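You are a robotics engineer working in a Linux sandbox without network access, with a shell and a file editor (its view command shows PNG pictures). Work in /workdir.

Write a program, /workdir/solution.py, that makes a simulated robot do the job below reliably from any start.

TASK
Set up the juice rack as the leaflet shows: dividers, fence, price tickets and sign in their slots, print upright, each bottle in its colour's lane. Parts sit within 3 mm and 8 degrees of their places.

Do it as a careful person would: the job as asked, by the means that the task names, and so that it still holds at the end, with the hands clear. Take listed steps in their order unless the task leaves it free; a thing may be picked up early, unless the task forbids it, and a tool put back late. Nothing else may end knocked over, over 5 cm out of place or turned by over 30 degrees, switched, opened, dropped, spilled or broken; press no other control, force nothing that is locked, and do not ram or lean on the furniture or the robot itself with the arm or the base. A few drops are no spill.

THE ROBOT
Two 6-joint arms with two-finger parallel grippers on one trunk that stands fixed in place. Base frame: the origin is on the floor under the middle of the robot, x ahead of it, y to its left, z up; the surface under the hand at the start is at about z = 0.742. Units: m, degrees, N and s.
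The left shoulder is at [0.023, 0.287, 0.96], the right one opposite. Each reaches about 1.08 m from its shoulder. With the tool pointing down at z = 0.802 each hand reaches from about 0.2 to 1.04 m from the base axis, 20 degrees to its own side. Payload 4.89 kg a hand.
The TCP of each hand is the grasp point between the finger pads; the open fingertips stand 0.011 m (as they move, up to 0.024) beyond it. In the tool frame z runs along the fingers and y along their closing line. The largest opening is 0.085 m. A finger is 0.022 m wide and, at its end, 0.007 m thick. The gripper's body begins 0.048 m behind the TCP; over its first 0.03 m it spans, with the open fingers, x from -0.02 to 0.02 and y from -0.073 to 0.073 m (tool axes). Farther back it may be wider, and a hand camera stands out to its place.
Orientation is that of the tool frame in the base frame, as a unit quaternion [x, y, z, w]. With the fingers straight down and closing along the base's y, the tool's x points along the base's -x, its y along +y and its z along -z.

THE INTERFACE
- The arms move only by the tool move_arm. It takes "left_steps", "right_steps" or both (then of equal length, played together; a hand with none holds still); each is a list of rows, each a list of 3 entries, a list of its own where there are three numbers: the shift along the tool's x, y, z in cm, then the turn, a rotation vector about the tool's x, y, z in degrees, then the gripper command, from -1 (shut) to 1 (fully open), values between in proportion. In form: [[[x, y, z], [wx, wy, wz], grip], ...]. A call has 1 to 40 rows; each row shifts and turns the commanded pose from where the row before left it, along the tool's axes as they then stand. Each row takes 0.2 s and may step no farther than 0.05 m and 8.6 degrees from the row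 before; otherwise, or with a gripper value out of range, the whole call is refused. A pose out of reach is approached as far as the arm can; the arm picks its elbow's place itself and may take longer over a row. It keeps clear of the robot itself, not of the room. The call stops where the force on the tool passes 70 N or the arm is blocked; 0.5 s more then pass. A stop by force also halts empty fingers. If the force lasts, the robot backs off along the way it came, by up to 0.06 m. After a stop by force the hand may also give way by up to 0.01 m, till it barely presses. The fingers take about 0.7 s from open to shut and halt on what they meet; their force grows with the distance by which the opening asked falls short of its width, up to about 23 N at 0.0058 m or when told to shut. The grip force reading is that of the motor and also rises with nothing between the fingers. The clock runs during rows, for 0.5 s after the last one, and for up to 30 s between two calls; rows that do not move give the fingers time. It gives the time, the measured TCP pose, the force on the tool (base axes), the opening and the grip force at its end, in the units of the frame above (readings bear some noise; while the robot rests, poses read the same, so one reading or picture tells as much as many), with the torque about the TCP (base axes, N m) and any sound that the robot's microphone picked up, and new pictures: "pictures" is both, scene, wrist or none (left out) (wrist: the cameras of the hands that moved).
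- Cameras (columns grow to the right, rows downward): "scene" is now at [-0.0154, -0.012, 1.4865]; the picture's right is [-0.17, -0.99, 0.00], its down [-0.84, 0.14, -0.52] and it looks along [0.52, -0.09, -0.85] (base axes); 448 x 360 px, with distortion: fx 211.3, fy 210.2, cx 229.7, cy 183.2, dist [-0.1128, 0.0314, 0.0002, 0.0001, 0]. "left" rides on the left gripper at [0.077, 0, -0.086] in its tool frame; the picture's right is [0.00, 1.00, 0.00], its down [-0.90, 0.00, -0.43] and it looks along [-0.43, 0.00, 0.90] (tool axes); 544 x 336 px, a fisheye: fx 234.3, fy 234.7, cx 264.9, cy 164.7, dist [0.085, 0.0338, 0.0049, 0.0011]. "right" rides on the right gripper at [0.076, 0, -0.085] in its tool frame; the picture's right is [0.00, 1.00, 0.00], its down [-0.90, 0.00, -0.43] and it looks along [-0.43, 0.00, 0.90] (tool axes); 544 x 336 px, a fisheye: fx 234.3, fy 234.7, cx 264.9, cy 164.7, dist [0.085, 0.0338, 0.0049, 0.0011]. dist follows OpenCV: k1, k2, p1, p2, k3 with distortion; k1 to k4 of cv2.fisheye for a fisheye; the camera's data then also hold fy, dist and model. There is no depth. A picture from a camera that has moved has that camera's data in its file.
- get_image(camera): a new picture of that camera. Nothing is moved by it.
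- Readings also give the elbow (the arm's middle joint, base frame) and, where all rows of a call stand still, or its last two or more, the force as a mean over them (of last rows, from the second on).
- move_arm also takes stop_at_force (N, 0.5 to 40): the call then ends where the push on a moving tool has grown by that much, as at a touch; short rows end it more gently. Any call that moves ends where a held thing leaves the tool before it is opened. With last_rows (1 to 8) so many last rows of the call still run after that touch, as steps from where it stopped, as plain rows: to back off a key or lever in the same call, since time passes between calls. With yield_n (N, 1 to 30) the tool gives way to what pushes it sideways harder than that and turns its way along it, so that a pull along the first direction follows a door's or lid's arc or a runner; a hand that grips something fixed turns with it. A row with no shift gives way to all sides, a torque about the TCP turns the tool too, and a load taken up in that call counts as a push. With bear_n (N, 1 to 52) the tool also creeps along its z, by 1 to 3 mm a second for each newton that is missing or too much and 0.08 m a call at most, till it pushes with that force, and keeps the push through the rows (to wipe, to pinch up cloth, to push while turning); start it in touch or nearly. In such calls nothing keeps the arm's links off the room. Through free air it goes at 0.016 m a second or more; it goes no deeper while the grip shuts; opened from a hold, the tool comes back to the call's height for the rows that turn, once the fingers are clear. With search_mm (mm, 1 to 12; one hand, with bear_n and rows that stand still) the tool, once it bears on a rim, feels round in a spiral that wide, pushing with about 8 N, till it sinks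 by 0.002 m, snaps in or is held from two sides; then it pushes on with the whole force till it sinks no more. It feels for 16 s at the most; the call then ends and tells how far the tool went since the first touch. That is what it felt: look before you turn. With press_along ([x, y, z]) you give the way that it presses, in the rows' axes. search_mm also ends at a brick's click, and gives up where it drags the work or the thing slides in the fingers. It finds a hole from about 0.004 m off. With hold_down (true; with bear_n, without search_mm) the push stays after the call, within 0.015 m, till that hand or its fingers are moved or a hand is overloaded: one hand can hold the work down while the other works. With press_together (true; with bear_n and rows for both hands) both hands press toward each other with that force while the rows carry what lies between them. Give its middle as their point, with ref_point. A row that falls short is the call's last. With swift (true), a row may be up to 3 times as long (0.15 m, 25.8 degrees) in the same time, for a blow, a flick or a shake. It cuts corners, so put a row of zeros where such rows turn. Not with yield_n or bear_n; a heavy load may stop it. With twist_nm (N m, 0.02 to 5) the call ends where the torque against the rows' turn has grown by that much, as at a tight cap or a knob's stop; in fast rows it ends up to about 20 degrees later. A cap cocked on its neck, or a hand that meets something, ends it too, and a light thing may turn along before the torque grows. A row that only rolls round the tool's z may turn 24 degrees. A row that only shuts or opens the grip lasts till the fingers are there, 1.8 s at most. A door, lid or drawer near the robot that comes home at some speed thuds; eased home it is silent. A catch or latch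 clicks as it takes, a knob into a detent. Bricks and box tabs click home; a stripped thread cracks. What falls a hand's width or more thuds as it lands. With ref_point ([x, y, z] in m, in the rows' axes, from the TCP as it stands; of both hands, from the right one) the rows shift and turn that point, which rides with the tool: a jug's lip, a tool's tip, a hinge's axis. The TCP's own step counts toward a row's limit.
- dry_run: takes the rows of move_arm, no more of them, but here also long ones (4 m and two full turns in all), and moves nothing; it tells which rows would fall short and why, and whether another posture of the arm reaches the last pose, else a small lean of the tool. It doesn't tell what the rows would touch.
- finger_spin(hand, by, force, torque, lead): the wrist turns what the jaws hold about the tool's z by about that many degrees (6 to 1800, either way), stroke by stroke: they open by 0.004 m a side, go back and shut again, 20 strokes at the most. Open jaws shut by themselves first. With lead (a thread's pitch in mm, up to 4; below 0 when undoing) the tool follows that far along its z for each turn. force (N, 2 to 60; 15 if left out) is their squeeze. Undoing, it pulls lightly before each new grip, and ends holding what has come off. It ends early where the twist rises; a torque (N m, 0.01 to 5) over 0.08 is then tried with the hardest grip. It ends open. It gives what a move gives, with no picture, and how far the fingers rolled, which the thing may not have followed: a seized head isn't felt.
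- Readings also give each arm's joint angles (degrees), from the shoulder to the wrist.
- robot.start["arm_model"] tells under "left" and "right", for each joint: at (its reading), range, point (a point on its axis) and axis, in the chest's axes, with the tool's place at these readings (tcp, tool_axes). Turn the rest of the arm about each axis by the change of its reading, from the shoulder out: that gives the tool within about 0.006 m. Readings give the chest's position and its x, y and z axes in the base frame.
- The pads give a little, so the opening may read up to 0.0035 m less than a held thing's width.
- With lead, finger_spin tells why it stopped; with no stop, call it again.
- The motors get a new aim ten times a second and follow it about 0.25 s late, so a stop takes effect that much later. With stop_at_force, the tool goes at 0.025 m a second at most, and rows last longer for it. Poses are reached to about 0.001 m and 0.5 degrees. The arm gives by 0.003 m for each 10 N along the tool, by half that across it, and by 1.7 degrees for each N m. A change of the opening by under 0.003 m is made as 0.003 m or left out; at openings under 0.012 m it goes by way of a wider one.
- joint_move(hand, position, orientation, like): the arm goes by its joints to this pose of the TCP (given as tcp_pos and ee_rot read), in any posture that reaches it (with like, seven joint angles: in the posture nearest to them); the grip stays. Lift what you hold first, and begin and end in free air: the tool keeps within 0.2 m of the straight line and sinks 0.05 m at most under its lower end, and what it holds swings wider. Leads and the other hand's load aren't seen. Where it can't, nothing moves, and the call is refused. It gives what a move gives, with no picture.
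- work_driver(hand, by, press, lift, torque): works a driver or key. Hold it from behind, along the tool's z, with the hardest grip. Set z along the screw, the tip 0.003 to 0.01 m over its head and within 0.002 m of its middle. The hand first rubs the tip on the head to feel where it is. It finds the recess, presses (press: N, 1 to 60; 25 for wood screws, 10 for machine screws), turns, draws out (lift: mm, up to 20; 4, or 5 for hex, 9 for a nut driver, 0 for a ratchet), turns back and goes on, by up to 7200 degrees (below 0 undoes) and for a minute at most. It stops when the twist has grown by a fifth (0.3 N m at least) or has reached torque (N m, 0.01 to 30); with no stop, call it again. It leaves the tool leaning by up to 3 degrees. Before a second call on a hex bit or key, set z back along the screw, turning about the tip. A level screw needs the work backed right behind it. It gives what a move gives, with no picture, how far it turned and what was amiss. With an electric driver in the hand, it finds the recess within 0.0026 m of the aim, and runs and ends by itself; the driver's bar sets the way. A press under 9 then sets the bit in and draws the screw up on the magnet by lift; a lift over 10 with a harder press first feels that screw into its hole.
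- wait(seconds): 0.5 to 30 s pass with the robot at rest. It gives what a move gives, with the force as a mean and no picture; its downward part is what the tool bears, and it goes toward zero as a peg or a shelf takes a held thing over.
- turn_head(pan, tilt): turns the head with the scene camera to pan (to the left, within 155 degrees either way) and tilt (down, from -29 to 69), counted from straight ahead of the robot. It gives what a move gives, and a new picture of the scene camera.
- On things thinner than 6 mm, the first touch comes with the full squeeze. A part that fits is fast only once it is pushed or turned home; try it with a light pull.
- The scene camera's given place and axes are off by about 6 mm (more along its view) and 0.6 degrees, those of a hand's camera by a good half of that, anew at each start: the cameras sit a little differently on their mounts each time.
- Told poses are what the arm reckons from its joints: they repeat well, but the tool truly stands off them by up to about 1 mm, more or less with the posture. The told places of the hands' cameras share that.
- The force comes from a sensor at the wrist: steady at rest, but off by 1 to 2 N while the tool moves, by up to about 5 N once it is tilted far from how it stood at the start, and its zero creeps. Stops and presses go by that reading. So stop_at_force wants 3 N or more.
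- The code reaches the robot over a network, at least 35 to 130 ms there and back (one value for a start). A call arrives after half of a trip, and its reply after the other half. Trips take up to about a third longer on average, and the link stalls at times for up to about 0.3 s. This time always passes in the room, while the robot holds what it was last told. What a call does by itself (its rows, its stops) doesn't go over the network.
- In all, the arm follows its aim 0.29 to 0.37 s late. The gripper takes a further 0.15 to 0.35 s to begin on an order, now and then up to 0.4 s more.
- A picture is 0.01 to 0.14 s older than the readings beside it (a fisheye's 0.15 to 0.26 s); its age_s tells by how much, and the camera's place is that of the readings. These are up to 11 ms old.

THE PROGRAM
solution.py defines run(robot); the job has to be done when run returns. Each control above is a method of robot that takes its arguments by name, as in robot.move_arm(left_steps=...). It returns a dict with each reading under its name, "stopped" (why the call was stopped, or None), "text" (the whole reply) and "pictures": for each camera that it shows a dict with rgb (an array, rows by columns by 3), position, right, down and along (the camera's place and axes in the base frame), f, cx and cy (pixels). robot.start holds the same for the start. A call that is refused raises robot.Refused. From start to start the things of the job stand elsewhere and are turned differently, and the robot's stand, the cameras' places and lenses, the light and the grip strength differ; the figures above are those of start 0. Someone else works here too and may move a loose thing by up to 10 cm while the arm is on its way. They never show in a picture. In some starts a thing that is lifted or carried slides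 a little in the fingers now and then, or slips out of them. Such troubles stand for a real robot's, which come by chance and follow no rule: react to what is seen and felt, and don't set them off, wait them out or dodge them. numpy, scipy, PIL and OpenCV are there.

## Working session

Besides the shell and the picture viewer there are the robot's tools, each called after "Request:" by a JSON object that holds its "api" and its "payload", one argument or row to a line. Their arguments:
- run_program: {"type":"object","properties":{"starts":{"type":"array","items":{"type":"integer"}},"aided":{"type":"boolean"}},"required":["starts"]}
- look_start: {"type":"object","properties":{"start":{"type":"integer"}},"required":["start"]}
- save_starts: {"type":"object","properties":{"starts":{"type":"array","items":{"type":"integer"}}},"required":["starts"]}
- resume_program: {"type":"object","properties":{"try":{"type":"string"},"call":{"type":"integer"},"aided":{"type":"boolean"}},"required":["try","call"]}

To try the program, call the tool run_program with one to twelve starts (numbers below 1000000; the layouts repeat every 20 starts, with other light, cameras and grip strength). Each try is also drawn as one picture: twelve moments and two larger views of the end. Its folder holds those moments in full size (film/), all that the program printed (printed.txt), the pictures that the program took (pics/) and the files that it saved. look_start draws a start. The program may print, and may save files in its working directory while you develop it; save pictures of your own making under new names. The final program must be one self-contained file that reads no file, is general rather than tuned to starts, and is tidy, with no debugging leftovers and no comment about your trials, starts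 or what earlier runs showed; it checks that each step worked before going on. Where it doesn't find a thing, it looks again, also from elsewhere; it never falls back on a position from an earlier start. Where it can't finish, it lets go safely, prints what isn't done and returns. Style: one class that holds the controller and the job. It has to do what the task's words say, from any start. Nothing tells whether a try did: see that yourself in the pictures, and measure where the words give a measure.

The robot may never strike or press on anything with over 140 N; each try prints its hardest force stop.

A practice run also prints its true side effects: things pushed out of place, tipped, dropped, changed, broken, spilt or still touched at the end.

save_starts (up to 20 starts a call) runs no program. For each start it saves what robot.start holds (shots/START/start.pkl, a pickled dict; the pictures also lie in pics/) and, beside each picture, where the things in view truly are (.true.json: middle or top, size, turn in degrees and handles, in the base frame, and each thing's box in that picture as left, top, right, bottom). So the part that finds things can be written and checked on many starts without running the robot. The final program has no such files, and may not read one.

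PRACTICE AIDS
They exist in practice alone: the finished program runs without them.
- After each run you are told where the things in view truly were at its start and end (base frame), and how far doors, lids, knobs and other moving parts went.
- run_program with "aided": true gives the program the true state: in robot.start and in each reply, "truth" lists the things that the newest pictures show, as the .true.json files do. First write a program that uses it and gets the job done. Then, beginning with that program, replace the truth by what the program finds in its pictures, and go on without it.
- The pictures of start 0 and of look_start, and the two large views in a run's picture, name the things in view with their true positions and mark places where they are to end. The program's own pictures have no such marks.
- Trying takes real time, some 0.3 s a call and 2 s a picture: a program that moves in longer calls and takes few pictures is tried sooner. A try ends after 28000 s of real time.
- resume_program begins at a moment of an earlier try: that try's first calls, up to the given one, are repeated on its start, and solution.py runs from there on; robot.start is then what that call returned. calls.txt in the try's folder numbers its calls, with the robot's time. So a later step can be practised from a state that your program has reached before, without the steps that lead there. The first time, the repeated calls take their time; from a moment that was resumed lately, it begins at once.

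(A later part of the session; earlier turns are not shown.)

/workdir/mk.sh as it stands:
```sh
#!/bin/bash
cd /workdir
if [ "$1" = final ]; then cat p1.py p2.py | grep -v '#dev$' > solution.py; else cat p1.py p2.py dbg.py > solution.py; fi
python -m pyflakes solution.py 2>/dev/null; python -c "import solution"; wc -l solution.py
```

View /workdir/tmp/a.png

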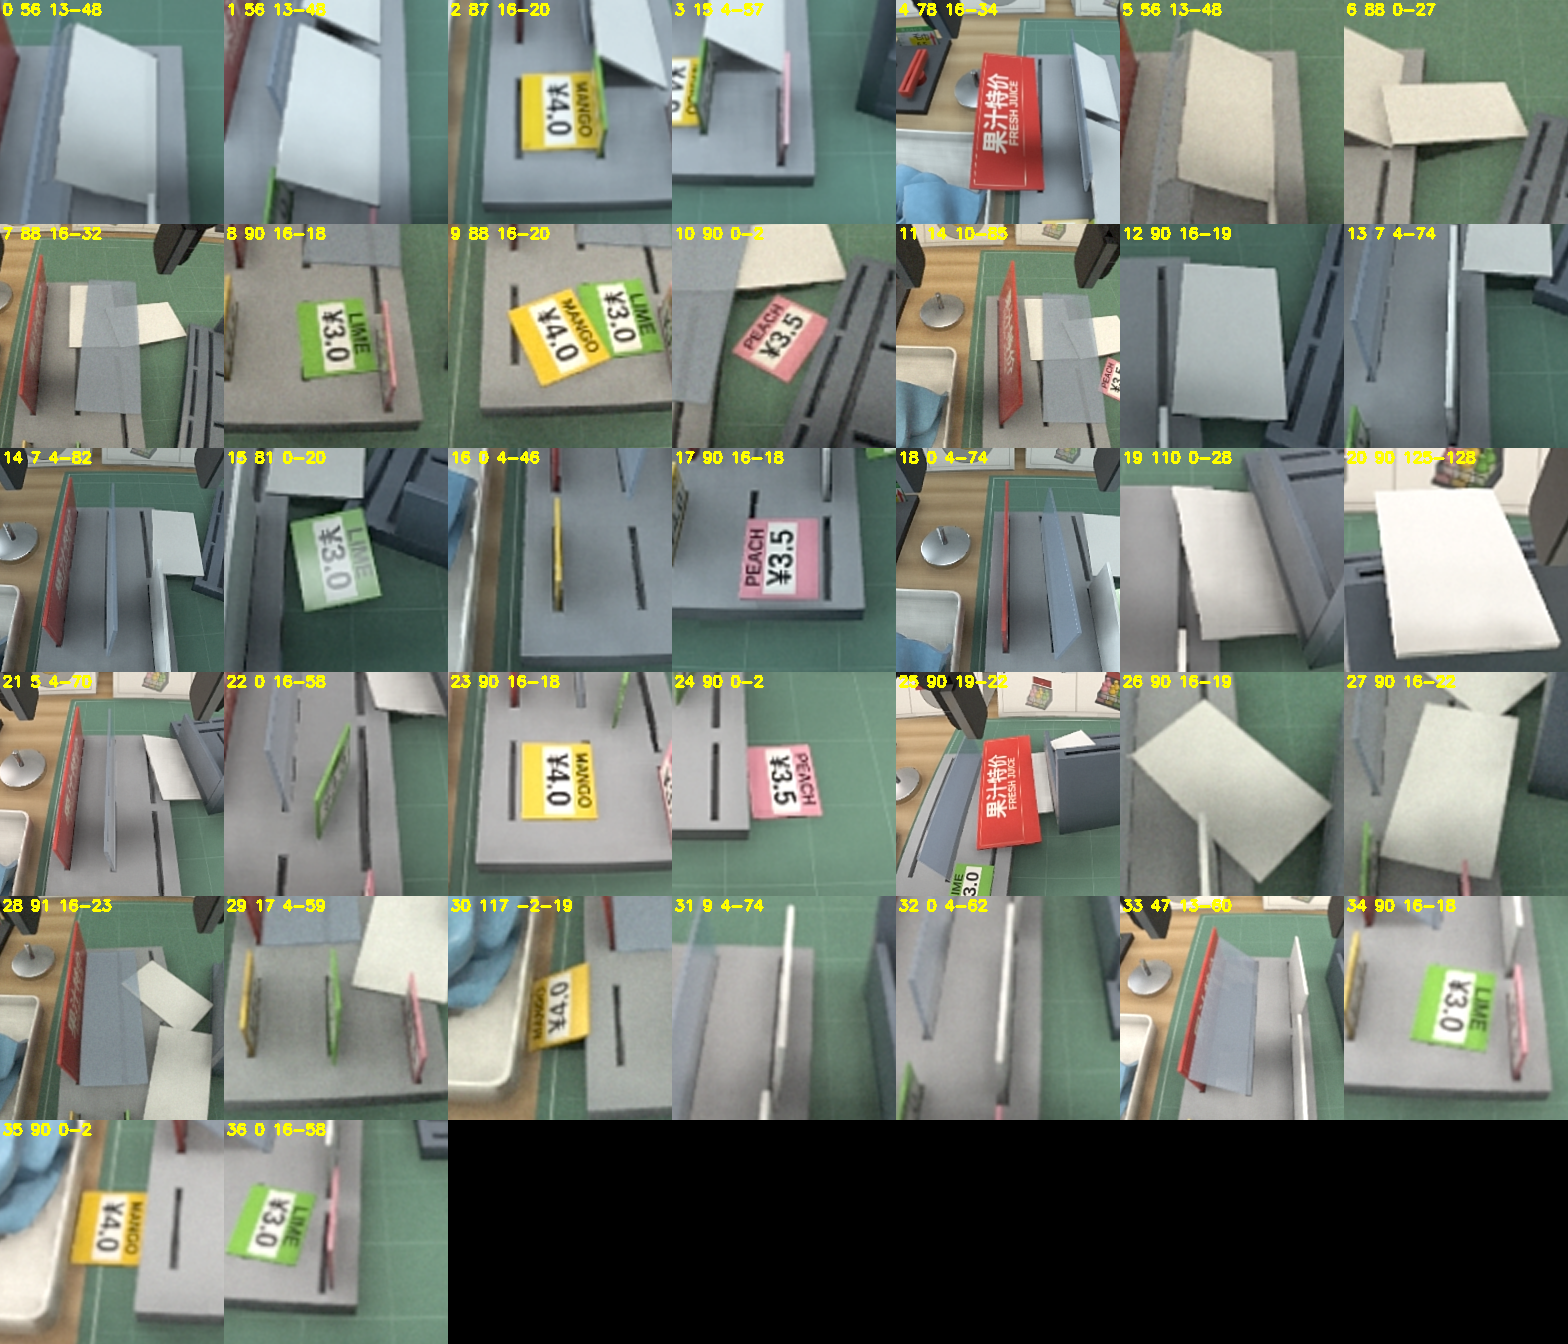

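```bash
cd /workdir && wc -l p1.py p2.py dbg.py mk.sh && cat p1.py
```

```text
  481 p1.py
  448 p2.py
   42 dbg.py
    4 mk.sh
  975 total
"""Sets up the juice rack in the order of its leaflet.

Lengths are in mm and angles in degrees. Poses are 4x4 matrices in the base frame. A thing's frame
has its origin in the middle of its underside, x along its length and z up. A hand's frame has its
origin at the TCP, z pointing back along the fingers, y along their closing line and its camera
on the -x side, so that a hand that points down has the frame of the thing that it holds.
"""
from types import SimpleNamespace

import cv2
import numpy as np
from numpy.linalg import inv, norm
from scipy.spatial.transform import Rotation

TABLE_Z = 742.0
TOOL_TO_HAND = np.diag([-1.0, 1.0, -1.0, 1.0])

# Length, thickness and height of the flat parts.
PLATES = {"divider": (100, 3, 58), "fence": (176, 3, 66), "ticket": (52, 2, 42), "sign": (176, 3, 70)}
SLOT_DEPTHS = {"divider": 11, "fence": 11, "ticket": 11, "sign": 14}
SLOT_LEAD_IN = 1.5
DECK_Z = 16.0
WALL_Z = 125.0
SEAT_Z = 5.0
# Radius and height along a bottle's side.
BOTTLE_SIDE = ((23, 0), (23, 74), (12.5, 100), (14, 100), (14, 115))
LABEL_HEIGHTS = (15, 58.7)
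CAP_RADIUS, BOTTLE_HEIGHT = BOTTLE_SIDE[-1]
GRIP_WIDTHS = {"bottle": 2 * CAP_RADIUS, **{kind: size[1] for kind, size in PLATES.items()}}
TRAY_FLOOR = HOLDER_FLOOR = 4.0
HOLDER_SLOTS = (("divider", 88, -45), ("divider", -25, -45), ("fence", 50, 0), ("sign", 50, 45),
                ("ticket", -115, -45), ("ticket", -95, 0), ("ticket", -95, 45))
# Middle and half width of the hue, and least saturation.
HUES = {"pink": (345, 28, 0.15), "yellow": (51, 13, 0.45), "green": (98, 26, 0.35)}
MAT_SIZE = (400, 550)


# ---------------------------------------------------------------- geometry

def frame(x=0.0, y=0.0, z=0.0, yaw=0.0, pitch=0.0, roll=0.0):
    pose = np.eye(4)
    pose[:3, :3] = Rotation.from_euler("ZYX", [yaw, pitch, roll], degrees=True).as_matrix()
    pose[:3, 3] = x, y, z
    return pose


def coordinates(pose):
    """The arguments of frame() that give this pose."""
    return np.r_[pose[:3, 3], Rotation.from_matrix(pose[:3, :3]).as_euler("ZYX", degrees=True)]


def carry(pose, points):
    return np.asarray(points, float) @ pose[:3, :3].T + pose[:3, 3]


def wrap(angle, period=360.0):
    return (angle + period / 2) % period - period / 2


# ---------------------------------------------------------------- shapes
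# A shape has edges, to be matched with pictures. What lies behind it is hidden by its boxes, by its
# round side, or by its members, which are (shape, pose).
# An edge sample is three vectors: its place, its direction, and its brighter side (zero if unknown).

def line(start, end, bright=(0, 0, 0), spacing=4.0):
    start, end = np.array(start, float), np.array(end, float)
    length = norm(end - start)
    count = max(1, round(length / spacing))
    return [(start + (end - start) * (i + 0.5) / count, (end - start) / length, bright) for i in range(count)]


def rectangle(x0, x1, y0, y1, z, dark=False):
    return (line((x0, y0, z), (x1, y0, z), (0, -dark, 0)) + line((x0, y1, z), (x1, y1, z), (0, dark, 0))
            + line((x0, y0, z), (x0, y1, z), (-dark, 0, 0)) + line((x1, y0, z), (x1, y1, z), (dark, 0, 0)))


def posts(x0, x1, y0, y1, z0, z1):
    return [sample for x in (x0, x1) for y in (y0, y1) for sample in line((x, y, z0), (x, y, z1))]


def ring(radius, z):
    turns = np.linspace(0, 2 * np.pi, 36, endpoint=False)
    return [((radius * c, radius * s, z), (-s, c, 0), (0, 0, 0)) for c, s in zip(np.cos(turns), np.sin(turns))]


def make_shape(edges, boxes=(), side=None, members=()):
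    return SimpleNamespace(edges=np.array(edges, float).reshape(-1, 3, 3), boxes=np.array(boxes, float),
                           side=side, members=members)


def plate_shape(kind):
    length, thickness, height = PLATES[kind]
    plan = -length / 2, length / 2, -thickness / 2, thickness / 2
    return make_shape(rectangle(*plan, 0) + rectangle(*plan, height) + posts(*plan, 0, height), [(*plan, 0, height)])


def bottle_shape():
    (radius, _), (_, shoulder) = BOTTLE_SIDE[:2]
    edges = sum((ring(radius, z) for z in (0, *LABEL_HEIGHTS, shoulder)), ring(CAP_RADIUS, BOTTLE_HEIGHT))
    return make_shape(edges, side=np.array(BOTTLE_SIDE, float))


def slot_mouth(kind, seat, z):
    x, y, _ = seat[:3, 3]
    dx, dy, _ = abs(seat[:3, :3] @ PLATES[kind]) / 2 + SLOT_LEAD_IN
    return rectangle(x - dx, x + dx, y - dy, y + dy, z, dark=True)


def holder_shape():
    plan = -148, 148, -64, 64
    edges = sum((slot_mouth(kind, frame(x, y), DECK_Z) for kind, x, y in HOLDER_SLOTS), rectangle(*plan, DECK_Z))
    return make_shape(edges, [(*plan, 0, DECK_Z)])


def rack_shape():
    half, inner, depth, wall, side, side_z = 95.5, 90.2, 77.1, 65.5, -44.2, 57.0
    edges = (rectangle(-half, half, wall, depth, WALL_Z) + posts(-half, half, wall, depth, side_z, WALL_Z)
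             + line((-half, -depth, DECK_Z), (half, -depth, DECK_Z))
             + line((-inner, wall, DECK_Z), (inner, wall, DECK_Z)))
    boxes = [(-half, half, -depth, depth, 0, DECK_Z), (-half, half, wall, depth, 0, WALL_Z)]
    for way in (-1, 1):
        plan = (*sorted((way * inner, way * half)), side, wall)
        edges += (rectangle(*plan, side_z) + line((way * half, -depth, DECK_Z), (way * half, side, DECK_Z))
                  + line((way * inner, side, DECK_Z), (way * inner, wall, DECK_Z)))
        boxes.append((*plan, 0, side_z))
    for kind, _, place in LEAFLET:
        if kind in PLATES:
            edges += slot_mouth(kind, place, place[2, 3] + SLOT_DEPTHS[kind])
    return make_shape(edges, boxes)


def fingertip(opening):
    """How far the fingertips stand beyond the TCP."""
    return np.sqrt(57.5 ** 2 - (opening / 2 - 5.5) ** 2) - 33.0


def gripper_shape(opening):
    tip, gap = -fingertip(opening), opening / 2
    return make_shape([], [(-13, 13, gap - 1.5, gap + 14, tip - 2, 30), (-13, 13, -gap - 14, 1.5 - gap, tip - 2, 30),
                           (-20, 20, -78, 78, tip + 36, 110)])


def gripper_points(opening):
    """Points on the outside of a gripper and its camera."""
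    tip, gap = -fingertip(opening), opening / 2
    crank = np.radians(33.3) - np.arcsin((gap - 5.5) / 57.5)
    elbow = 37.6 + 31.7 * np.cos(crank), 82 - 31.7 * np.sin(crank)
    side = [(11, gap, tip), (11, gap + 7, tip), (8, gap + 12, tip + 5), (8, gap + 12, tip + 36),
            (13.5, gap + 17, tip + 43), (13.5, gap + 30, tip + 45), (13.5, *elbow), (13.5, elbow[0], elbow[1] + 5)]
    outline = np.array([edge[0] for a, b in zip(side, side[1:]) for edge in line(a, b)] + side)
    fingers = [outline * (x, y, 1) for x in (-1, 0, 1) for y in (-1, 1)]
    fittings = [(x, y, z) for x in (-98, -80, -62, 35, 55) for y in (-15, 15) for z in (83, 115)]
    return np.vstack([*fingers, fittings, [edge[0] for edge in ring(38, 100)]])


# The leaflet's steps: kind, colour and place in the rack, whose front is its -y side.
LANES = (("green", 60), ("yellow", 0), ("pink", -60))
LEAFLET = ([("divider", None, frame(x, 8.5, SEAT_Z, yaw=90)) for x in (30, -30)]
           + [("fence", None, frame(0, -48.5, SEAT_Z))]
           + [("bottle", colour, frame(x, y, DECK_Z, yaw=90)) for y in (37.5, -16.5) for colour, x in LANES]
           + [("ticket", colour, frame(x, -67.5, SEAT_Z)) for colour, x in LANES]
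           + [("sign", None, frame(0, 71.4, WALL_Z - SLOT_DEPTHS["sign"]))])
SHAPES = {"rack": rack_shape(), "holder": holder_shape(), "bottle": bottle_shape(),
          **{kind: plate_shape(kind) for kind in PLATES}}


def hidden_by(shape, points, eye):
    """Which points the shape hides from the eye, all in the shape's frame."""
    rays = eye - points + 1e-9
    hidden = np.zeros(len(points), bool)
    for box in shape.boxes:
        low, high = (box[0::2] + 0.05 - points) / rays, (box[1::2] - 0.05 - points) / rays
        enter, leave = np.minimum(low, high).max(1), np.maximum(low, high).min(1)
        hidden |= (enter < leave) & (leave > 0) & (enter < 1)
    if shape.side is not None:
        heights = np.arange(0.5, shape.side[-1, 1], 2.0)
        radii = np.interp(heights, shape.side[:, 1], shape.side[:, 0]) - 0.1
        along = (heights - points[:, 2:]) / rays[:, 2:]
        apart = norm(points[:, None, :2] + along[..., None] * rays[:, None, :2], axis=2)
        hidden |= ((apart < radii) & (along > 0) & (along < 1)).any(1)
    for member, pose in shape.members:
        back = inv(pose)
        hidden[~hidden] = hidden_by(member, carry(back, points[~hidden]), carry(back, eye))
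    return hidden


def clearance(points, things):
    """The least distance from the points to the (shape, pose) things, below zero inside one."""
    least = np.inf
    for shape, pose in things:
        local = carry(inv(pose), points)
        for box in shape.boxes:
            beyond = np.maximum(box[0::2] - local, local - box[1::2])
            least = min(least, (norm(beyond.clip(0), axis=1) + beyond.max(1).clip(None, 0)).min())
        if shape.side is not None:
            radii, heights = shape.side.T
            beside = norm(local[:, :2], axis=1) - np.interp(local[:, 2], heights, radii)
            least = min(least, np.max([beside, local[:, 2] - heights[-1], -local[:, 2]], axis=0).min())
    return least


def contour(shape, eye):
    """The shape's edges, with the outline that a round shape shows to this eye."""
    if shape.side is None:
        return shape.edges
    edges = list(shape.edges)
    distance, bearing = np.hypot(eye[0], eye[1]) + 1e-9, np.arctan2(eye[1], eye[0])
    for (r0, z0), (r1, z1) in zip(shape.side, shape.side[1:]):
        grazing = (r0 + (r1 - r0) * (eye[2] - z0) / (z1 - z0)) / distance if z1 > z0 else 1
        if abs(grazing) < 0.9:
            for turn in bearing + np.arccos(grazing) * np.array([-1, 1]):
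                c, s = np.cos(turn), np.sin(turn)
                edges += line((r0 * c, r0 * s, z0), (r1 * c, r1 * s, z1))
    return np.array(edges, float)


def joined(members):
    """One shape made of (shape, pose) members."""
    edges = [shape.edges @ pose[:3, :3].T + [pose[:3, 3], [0] * 3, [0] * 3] for shape, pose in members]
    return make_shape(np.concatenate(edges), members=members)


# ---------------------------------------------------------------- vision

def make_view(picture, mount=np.eye(4), blockers=()):
    """A picture with its camera's pose. The mount corrects the told pose; blockers are (shape, pose)."""
    told = np.eye(4)
    told[:3, :3] = Rotation.from_matrix(np.array([picture[key] for key in ("right", "down", "along")]).T).as_matrix()
    told[:3, 3] = np.array(picture["position"]) * 1000
    return SimpleNamespace(rgb=np.asarray(picture["rgb"], np.float32), lens=picture, told=told,
                           pose=told @ mount, blockers=list(blockers))


def to_pixels(lens, points):
    """Projects points that are given in the camera's frame."""
    x, y, z = np.moveaxis(points, -1, 0)
    k = lens["dist"]
    if lens["model"] == "fisheye":
        radius = np.hypot(x, y) + 1e-9
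        angle = np.arctan2(radius, z)
        scale = angle * np.polyval([k[3], k[2], k[1], k[0], 1], angle ** 2) / radius
    else:
        z = np.maximum(z, 1.0)
        scale = np.polyval([k[4], k[1], k[0], 1], (x * x + y * y) / z ** 2) / z
    return np.stack([lens["f"] * x * scale + lens["cx"], lens["fy"] * y * scale + lens["cy"]], -1)


def project(view, points):
    return to_pixels(view.lens, carry(inv(view.pose), points))


def in_sight(view, points, others=()):
    """Which points lie inside the picture with nothing known in front of them."""
    size = np.array(view.rgb.shape[1::-1])
    pixels = project(view, points)
    seen = ((pixels > 4) & (pixels < size - 5)).all(1) & (norm(pixels - size / 2, axis=1) < 0.52 * size[0])
    seen[seen] = ~hidden_by(make_shape([], members=[*view.blockers, *others]), points[seen], view.pose[:3, 3])
    return seen


def sample(image, pixels):
    pixels = np.clip(pixels, -10, 2000).astype(np.float32)
    return cv2.remap(image, pixels[..., 0], pixels[..., 1], cv2.INTER_CUBIC, borderMode=cv2.BORDER_REPLICATE)


def plan_grid(middle, span, z, cell):
    steps = np.arange(-round(span / cell), round(span / cell) + 1) * cell
    x, y = np.meshgrid(middle[0] + steps, middle[1] + steps, indexing="ij")
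    return np.stack([x, y, np.full_like(x, z)], -1)


def to_hsv(rgb):
    flat = np.clip(rgb, 0, 255).astype(np.float32).reshape(-1, 1, 3) / 255
    return np.moveaxis(cv2.cvtColor(flat, cv2.COLOR_RGB2HSV).reshape(np.shape(rgb)), -1, 0)


def edge_field(view, grid):
    """Edges on a level grid, as complex numbers whose angle is twice that of the edge's normal."""
    plan = cv2.GaussianBlur(np.log(sample(view.rgb, project(view, grid)).clip(0) + 20), (0, 0), 0.6)
    slope = np.gradient(plan, axis=0) + 1j * np.gradient(plan, axis=1)
    field = (slope ** 2).mean(2)
    field *= in_sight(view, grid.reshape(-1, 3)).reshape(field.shape) / (abs(field) + 0.04 ** 2)
    return [cv2.GaussianBlur(part.astype(np.float32), (0, 0), 0.8) for part in (field.real, field.imag)]


def search(view, shape, middle, span, yaws, base=frame(z=TABLE_Z), count=4, cell=2.0):
    """The likeliest poses of a shape whose pose is base, but shifted and turned on the table."""
    points, ways = carry(base, shape.edges[:, 0]), shape.edges[:, 1] @ base[:3, :3].T
    level, lengthwise = abs(ways[:, 2]) < 0.01, abs(ways[:, 0]) > abs(ways[:, 1])
    groups = [np.flatnonzero(level & (lengthwise == which)) for which in (True, False)]
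    groups = [group[::max(1, len(group) // 80)] for group in groups]
    weights = np.concatenate([np.full(len(group), 1 / len(group)) for group in groups])
    points, ways = points[np.concatenate(groups)], ways[np.concatenate(groups)]
    margin = int(norm(points[:, :2], axis=1).max() / cell) + 2
    places = plan_grid(middle, span, 0, cell)
    size = len(places)
    fields = {z: edge_field(view, plan_grid(middle, (size // 2 + margin) * cell, z, cell))
              for z in set(points[:, 2].round())}
    best, best_yaw = np.full((size, size), -np.inf, np.float32), np.zeros((size, size))
    for yaw in yaws:
        cells = (carry(frame(yaw=yaw), points)[:, :2] / cell).round().astype(int) + margin
        doubled = 2 * (np.arctan2(ways[:, 1], ways[:, 0]) + np.radians(yaw))
        score = np.zeros((size, size), np.float32)
        for (i, j), z, angle, weight in zip(cells, points[:, 2].round(), doubled, weights):
            for part, share in zip(fields[z], (-np.cos(angle), -np.sin(angle))):
                cv2.scaleAdd(part[i:i + size, j:j + size], weight * share, score, score)
        best_yaw[score > best] = yaw
        best = np.maximum(best, score)
    peaks = np.argwhere((best >= cv2.dilate(best, np.ones((7, 7)))) & (best > 0))
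    peaks = sorted(map(tuple, peaks), key=lambda peak: -best[peak])[:count]
    return [frame(*places[peak], yaw=best_yaw[peak]) @ base for peak in peaks]


def match_edges(view, shape, pose, reach, others=()):
    """Finds, for each edge sample in sight, the picture's edge within reach pixels of it."""
    edges = contour(shape, carry(inv(pose), view.pose[:3, 3]))
    edges = edges[in_sight(view, carry(pose, edges[:, 0]), [(shape, pose), *others])]
    points = edges[:, 0]
    if not len(points):
        return SimpleNamespace(points=points, pixels=np.zeros((0, 2)), normals=np.zeros((0, 2)), found=np.zeros(0, bool))
    pixels = project(view, carry(pose, points))
    ways = project(view, carry(pose, points + edges[:, 1])) - pixels
    ways /= norm(ways, axis=1, keepdims=True) + 1e-9
    normals = ways[:, ::-1] * [-1, 1]
    bright = np.sign(((project(view, carry(pose, points + edges[:, 2])) - pixels) * normals).sum(1))[:, None]
    offsets = np.arange(-reach - 0.75, reach + 0.76, 0.25)
    across = pixels[:, None] + offsets[:, None] * normals[:, None]
    profile = sum(sample(view.rgb, across + shift * ways[:, None]) for shift in (-1, 0, 1)) / 3
    slope, offsets = profile[:, 4:] - profile[:, :-4], offsets[3:-3]
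    strength = np.where(bright != 0, slope.mean(2) * bright, np.sqrt((slope ** 2).mean(2)))
    before, here, after = strength[:, :-2], strength[:, 1:-1], strength[:, 2:]
    merit = np.where((here >= before) & (here > after) & (here > 4), here * np.exp(-(offsets / reach) ** 2), 0)
    found = merit.max(1) > 0
    peak = np.flatnonzero(found), merit[found].argmax(1)
    shift = offsets[peak[1]] + 0.125 * (before - after)[peak] / (before - 2 * here + after)[peak]
    pixels[found] += shift[:, None] * normals[found]
    return SimpleNamespace(points=points, pixels=pixels, normals=normals, found=found)


def misfit(views, matches, pose):
    """How many pixels each edge sample lies from the edge that it was matched with."""
    return np.concatenate([((project(view, carry(pose, match.points)) - match.pixels) * match.normals).sum(1)
                           for view, match in zip(views, matches)])


def judged(views, matches, pose):
    """A pose with the share of its edges that the views bear out: in all, and in the worst direction."""
    errors = misfit(views, matches, pose)
    agreed = np.concatenate([match.found for match in matches]) & (abs(errors) < 0.7)
    slopes = np.stack([misfit(views, matches, pose @ frame(*step)) - errors for step in np.eye(3)], 1)
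    shares = np.linalg.solve(slopes.T @ slopes + 0.1 * np.eye(3), slopes[agreed].T @ slopes[agreed])
    share, quality = agreed.sum() / (len(agreed) + 3), np.linalg.eigvals(shares).real.min()
    return SimpleNamespace(pose=pose, matches=matches, share=share, quality=quality, merit=share + quality)


def solve(errors, used, values, spread, scale):
    """Robust least squares. Each value is drawn toward zero by its spread, and fixed if that is zero."""
    spread = np.asarray(spread, float)
    values, free = values.copy(), np.flatnonzero(spread)
    for _ in range(4):
        now = errors(values)
        slopes = np.stack([(errors(values + 0.01 * step) - now) / 0.01 for step in np.eye(len(values))[free]], 1)
        weighted = slopes.T * used / (1 + (now / scale) ** 2)
        prior = 1 / spread[free] ** 2
        values[free] -= np.linalg.solve(weighted @ slopes + np.diag(prior), weighted @ now + prior * values[free])
    return values


def fit(views, shape, pose, spread, others=(), reaches=(5, 3, 2, 1.5)):
    """Refines a pose, whose coordinates may be off by about the spread."""
    values = np.zeros(6)
    for reach in reaches:
        matches = [match_edges(view, shape, pose @ frame(*values), reach, others) for view in views]
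        found = np.concatenate([match.found for match in matches])
        values = solve(lambda v: misfit(views, matches, pose @ frame(*v)), found, values, spread, reach / 4)
    return judged(views, matches, pose @ frame(*values))


def calibrate(views, matches, shape, pose):
    """Finds how a hand's camera truly sits on its mount, from several views of one shape."""
    def errors(v):
        for view in views:
            view.pose = view.told @ frame(*v[:6])
        return misfit(views, matches, pose @ frame(*v[6:]))

    values = np.zeros(10)
    for reach in (12, 3, 2, 1.5):
        found = np.concatenate([match.found for match in matches])
        values = solve(errors, found, values, (3, 3, 5, 0.3, 0.3, 0.3, 20, 20, 0.1, 5), reach / 4)
        errors(values)
        matches = [match_edges(view, shape, pose @ frame(*values[6:]), min(reach, 3)) for view in views]
    pose = pose @ frame(*values[6:])
    quality = min(judged([view], [match], pose).quality for view, match in zip(views, matches))
    return SimpleNamespace(mount=frame(*values[:6]), pose=pose, quality=quality)


def find_mat(view):
    """The middle of the green mat on which the job stands."""
    grid = plan_grid((550, 0), 550, TABLE_Z, 5)
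    hue, saturation, _ = to_hsv(sample(view.rgb, project(view, grid)))
    green = (abs(hue - 135) < 40) & (saturation > 0.18) & in_sight(view, grid.reshape(-1, 3)).reshape(hue.shape)
    green = cv2.morphologyEx(green.astype(np.uint8), cv2.MORPH_OPEN, np.ones((2, 2)))
    covered = cv2.boxFilter(green.astype(np.float32), -1, (MAT_SIZE[1] // 5, MAT_SIZE[0] // 5),
                            borderType=cv2.BORDER_CONSTANT)
    return grid[covered > 0.99 * covered.max()].mean(0) if covered.max() > 0.08 else None


def colour_at(view, points, share, others=()):
    """The juice colour that more than this share of the points show, if there is one."""
    points = points[in_sight(view, points, others)]
    if len(points) < 3:
        return None
    hue, saturation, value = to_hsv(sample(view.rgb, project(view, points)[None]))
    saturation[value > 0.97] *= 2  # Glare pales a colour.
    shares = {colour: np.mean((abs(wrap(hue - middle)) < width) & (saturation > least))
              for colour, (middle, width, least) in HUES.items()}
    colour = max(shares, key=shares.get)
    return colour if shares[colour] > share else None


def part_colour(views, kind, pose):
    """The colour of a bottle's shoulder and cap, or of the band along a ticket's top."""
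    if kind == "bottle":
        points = [edge[0] for radius, z in ((18, 80), (15, 90), (9, BOTTLE_HEIGHT)) for edge in ring(radius, z)[::4]]
        share, others = 0.6, []
    elif kind == "ticket":
        _, thickness, height = PLATES[kind]
        band = [(0, height)] + [(side * thickness / 2, height - down) for side in (-1, 1) for down in (0.5, 2, 4)]
        points = [(x, y, z) for x in range(-22, 23, 4) for y, z in band]
        share, others = 0.4, [(SHAPES[kind], pose)]
    else:
        return None
    return next(filter(None, (colour_at(view, carry(pose, points), share, others) for view in views)), None)


def find(view, shape, middle, span, others=(), yaws=range(0, 360, 2)):
    """The best fit of a shape that stands anywhere within span of the middle."""
    guesses = search(view, shape, middle, span, yaws) or [frame(*middle[:2], TABLE_Z)]
    fits = [fit([view], shape, guess @ frame(yaw=yaw), (8, 8, 5, 3, 0, 0), others)
            for guess in guesses for yaw in (0, 180)]
    return max(fits, key=lambda result: result.merit)


def find_bottles(view, middle, span):
    """(colour, pose) of the bottles that stand within span of the middle."""
    shape = SHAPES["bottle"]
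    guesses = search(view, shape, middle, span, [0], frame(z=TABLE_Z + TRAY_FLOOR), count=120)
    fits = [fit([view], shape, guess, (4, 4, 2, 0, 0, 0), reaches=(3, 2, 1.5))
            for guess in guesses if part_colour([view], "bottle", guess)]
    bottles = []
    for result in sorted(fits, key=lambda result: -result.quality):
        if all(norm((result.pose - pose)[:2, 3]) > 44 for _, pose in bottles):
            result = fit([view], shape, result.pose, (4, 4, 2, 0, 0, 0), [(shape, pose) for _, pose in bottles], (2, 1.5))
            colour = part_colour([view], "bottle", result.pose)
            if colour and result.quality > 0.3:
                bottles.append((colour, result.pose))
    return bottles


def leaning(angle):
    """A plate's lean within the play of its slot."""
    return frame(z=6, roll=angle) @ frame(z=-6)


def find_in_slot(views, kind, seat, others):
    """The best fit of a plate that is seated, stands on the slot's mouth, or has one end on its rim."""
    def best(guesses, leans, spread):
        return max((fit(views, SHAPES[kind], seat @ leaning(lean) @ guess, spread, others, (3, 2, 1.5))
                    for guess in guesses for lean in leans), key=lambda result: result.merit)

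    seated = best([frame(y=y) for y in (-0.7, 0.7)], (0, -2.5, 2.5, -5, 5), (0.7, 0.5, 0.1, 0.3, 0, 2))
    if seated.merit > 1.45:
        return seated
    half, depth = PLATES[kind][0] / 2, SLOT_DEPTHS[kind]
    steepest = np.degrees(depth / (2 * half))
    guesses = [frame(end * (half - shift), pitch=end * share * steepest) @ frame(-end * half)
               for end in (-1, 1) for share, shift in ((0.5, 0), (0.9, 2), (1, 5), (1, 8))]
    askew = best(guesses + [frame(z=depth / 2), frame(z=depth - 1)], (0, -4, 4), (2, 0.3, 0.2, 0.2, 0.2, 2))
    seated.alt = askew #dev
    askew.alt = seated #dev
    return askew if askew.merit > seated.merit else seated
```

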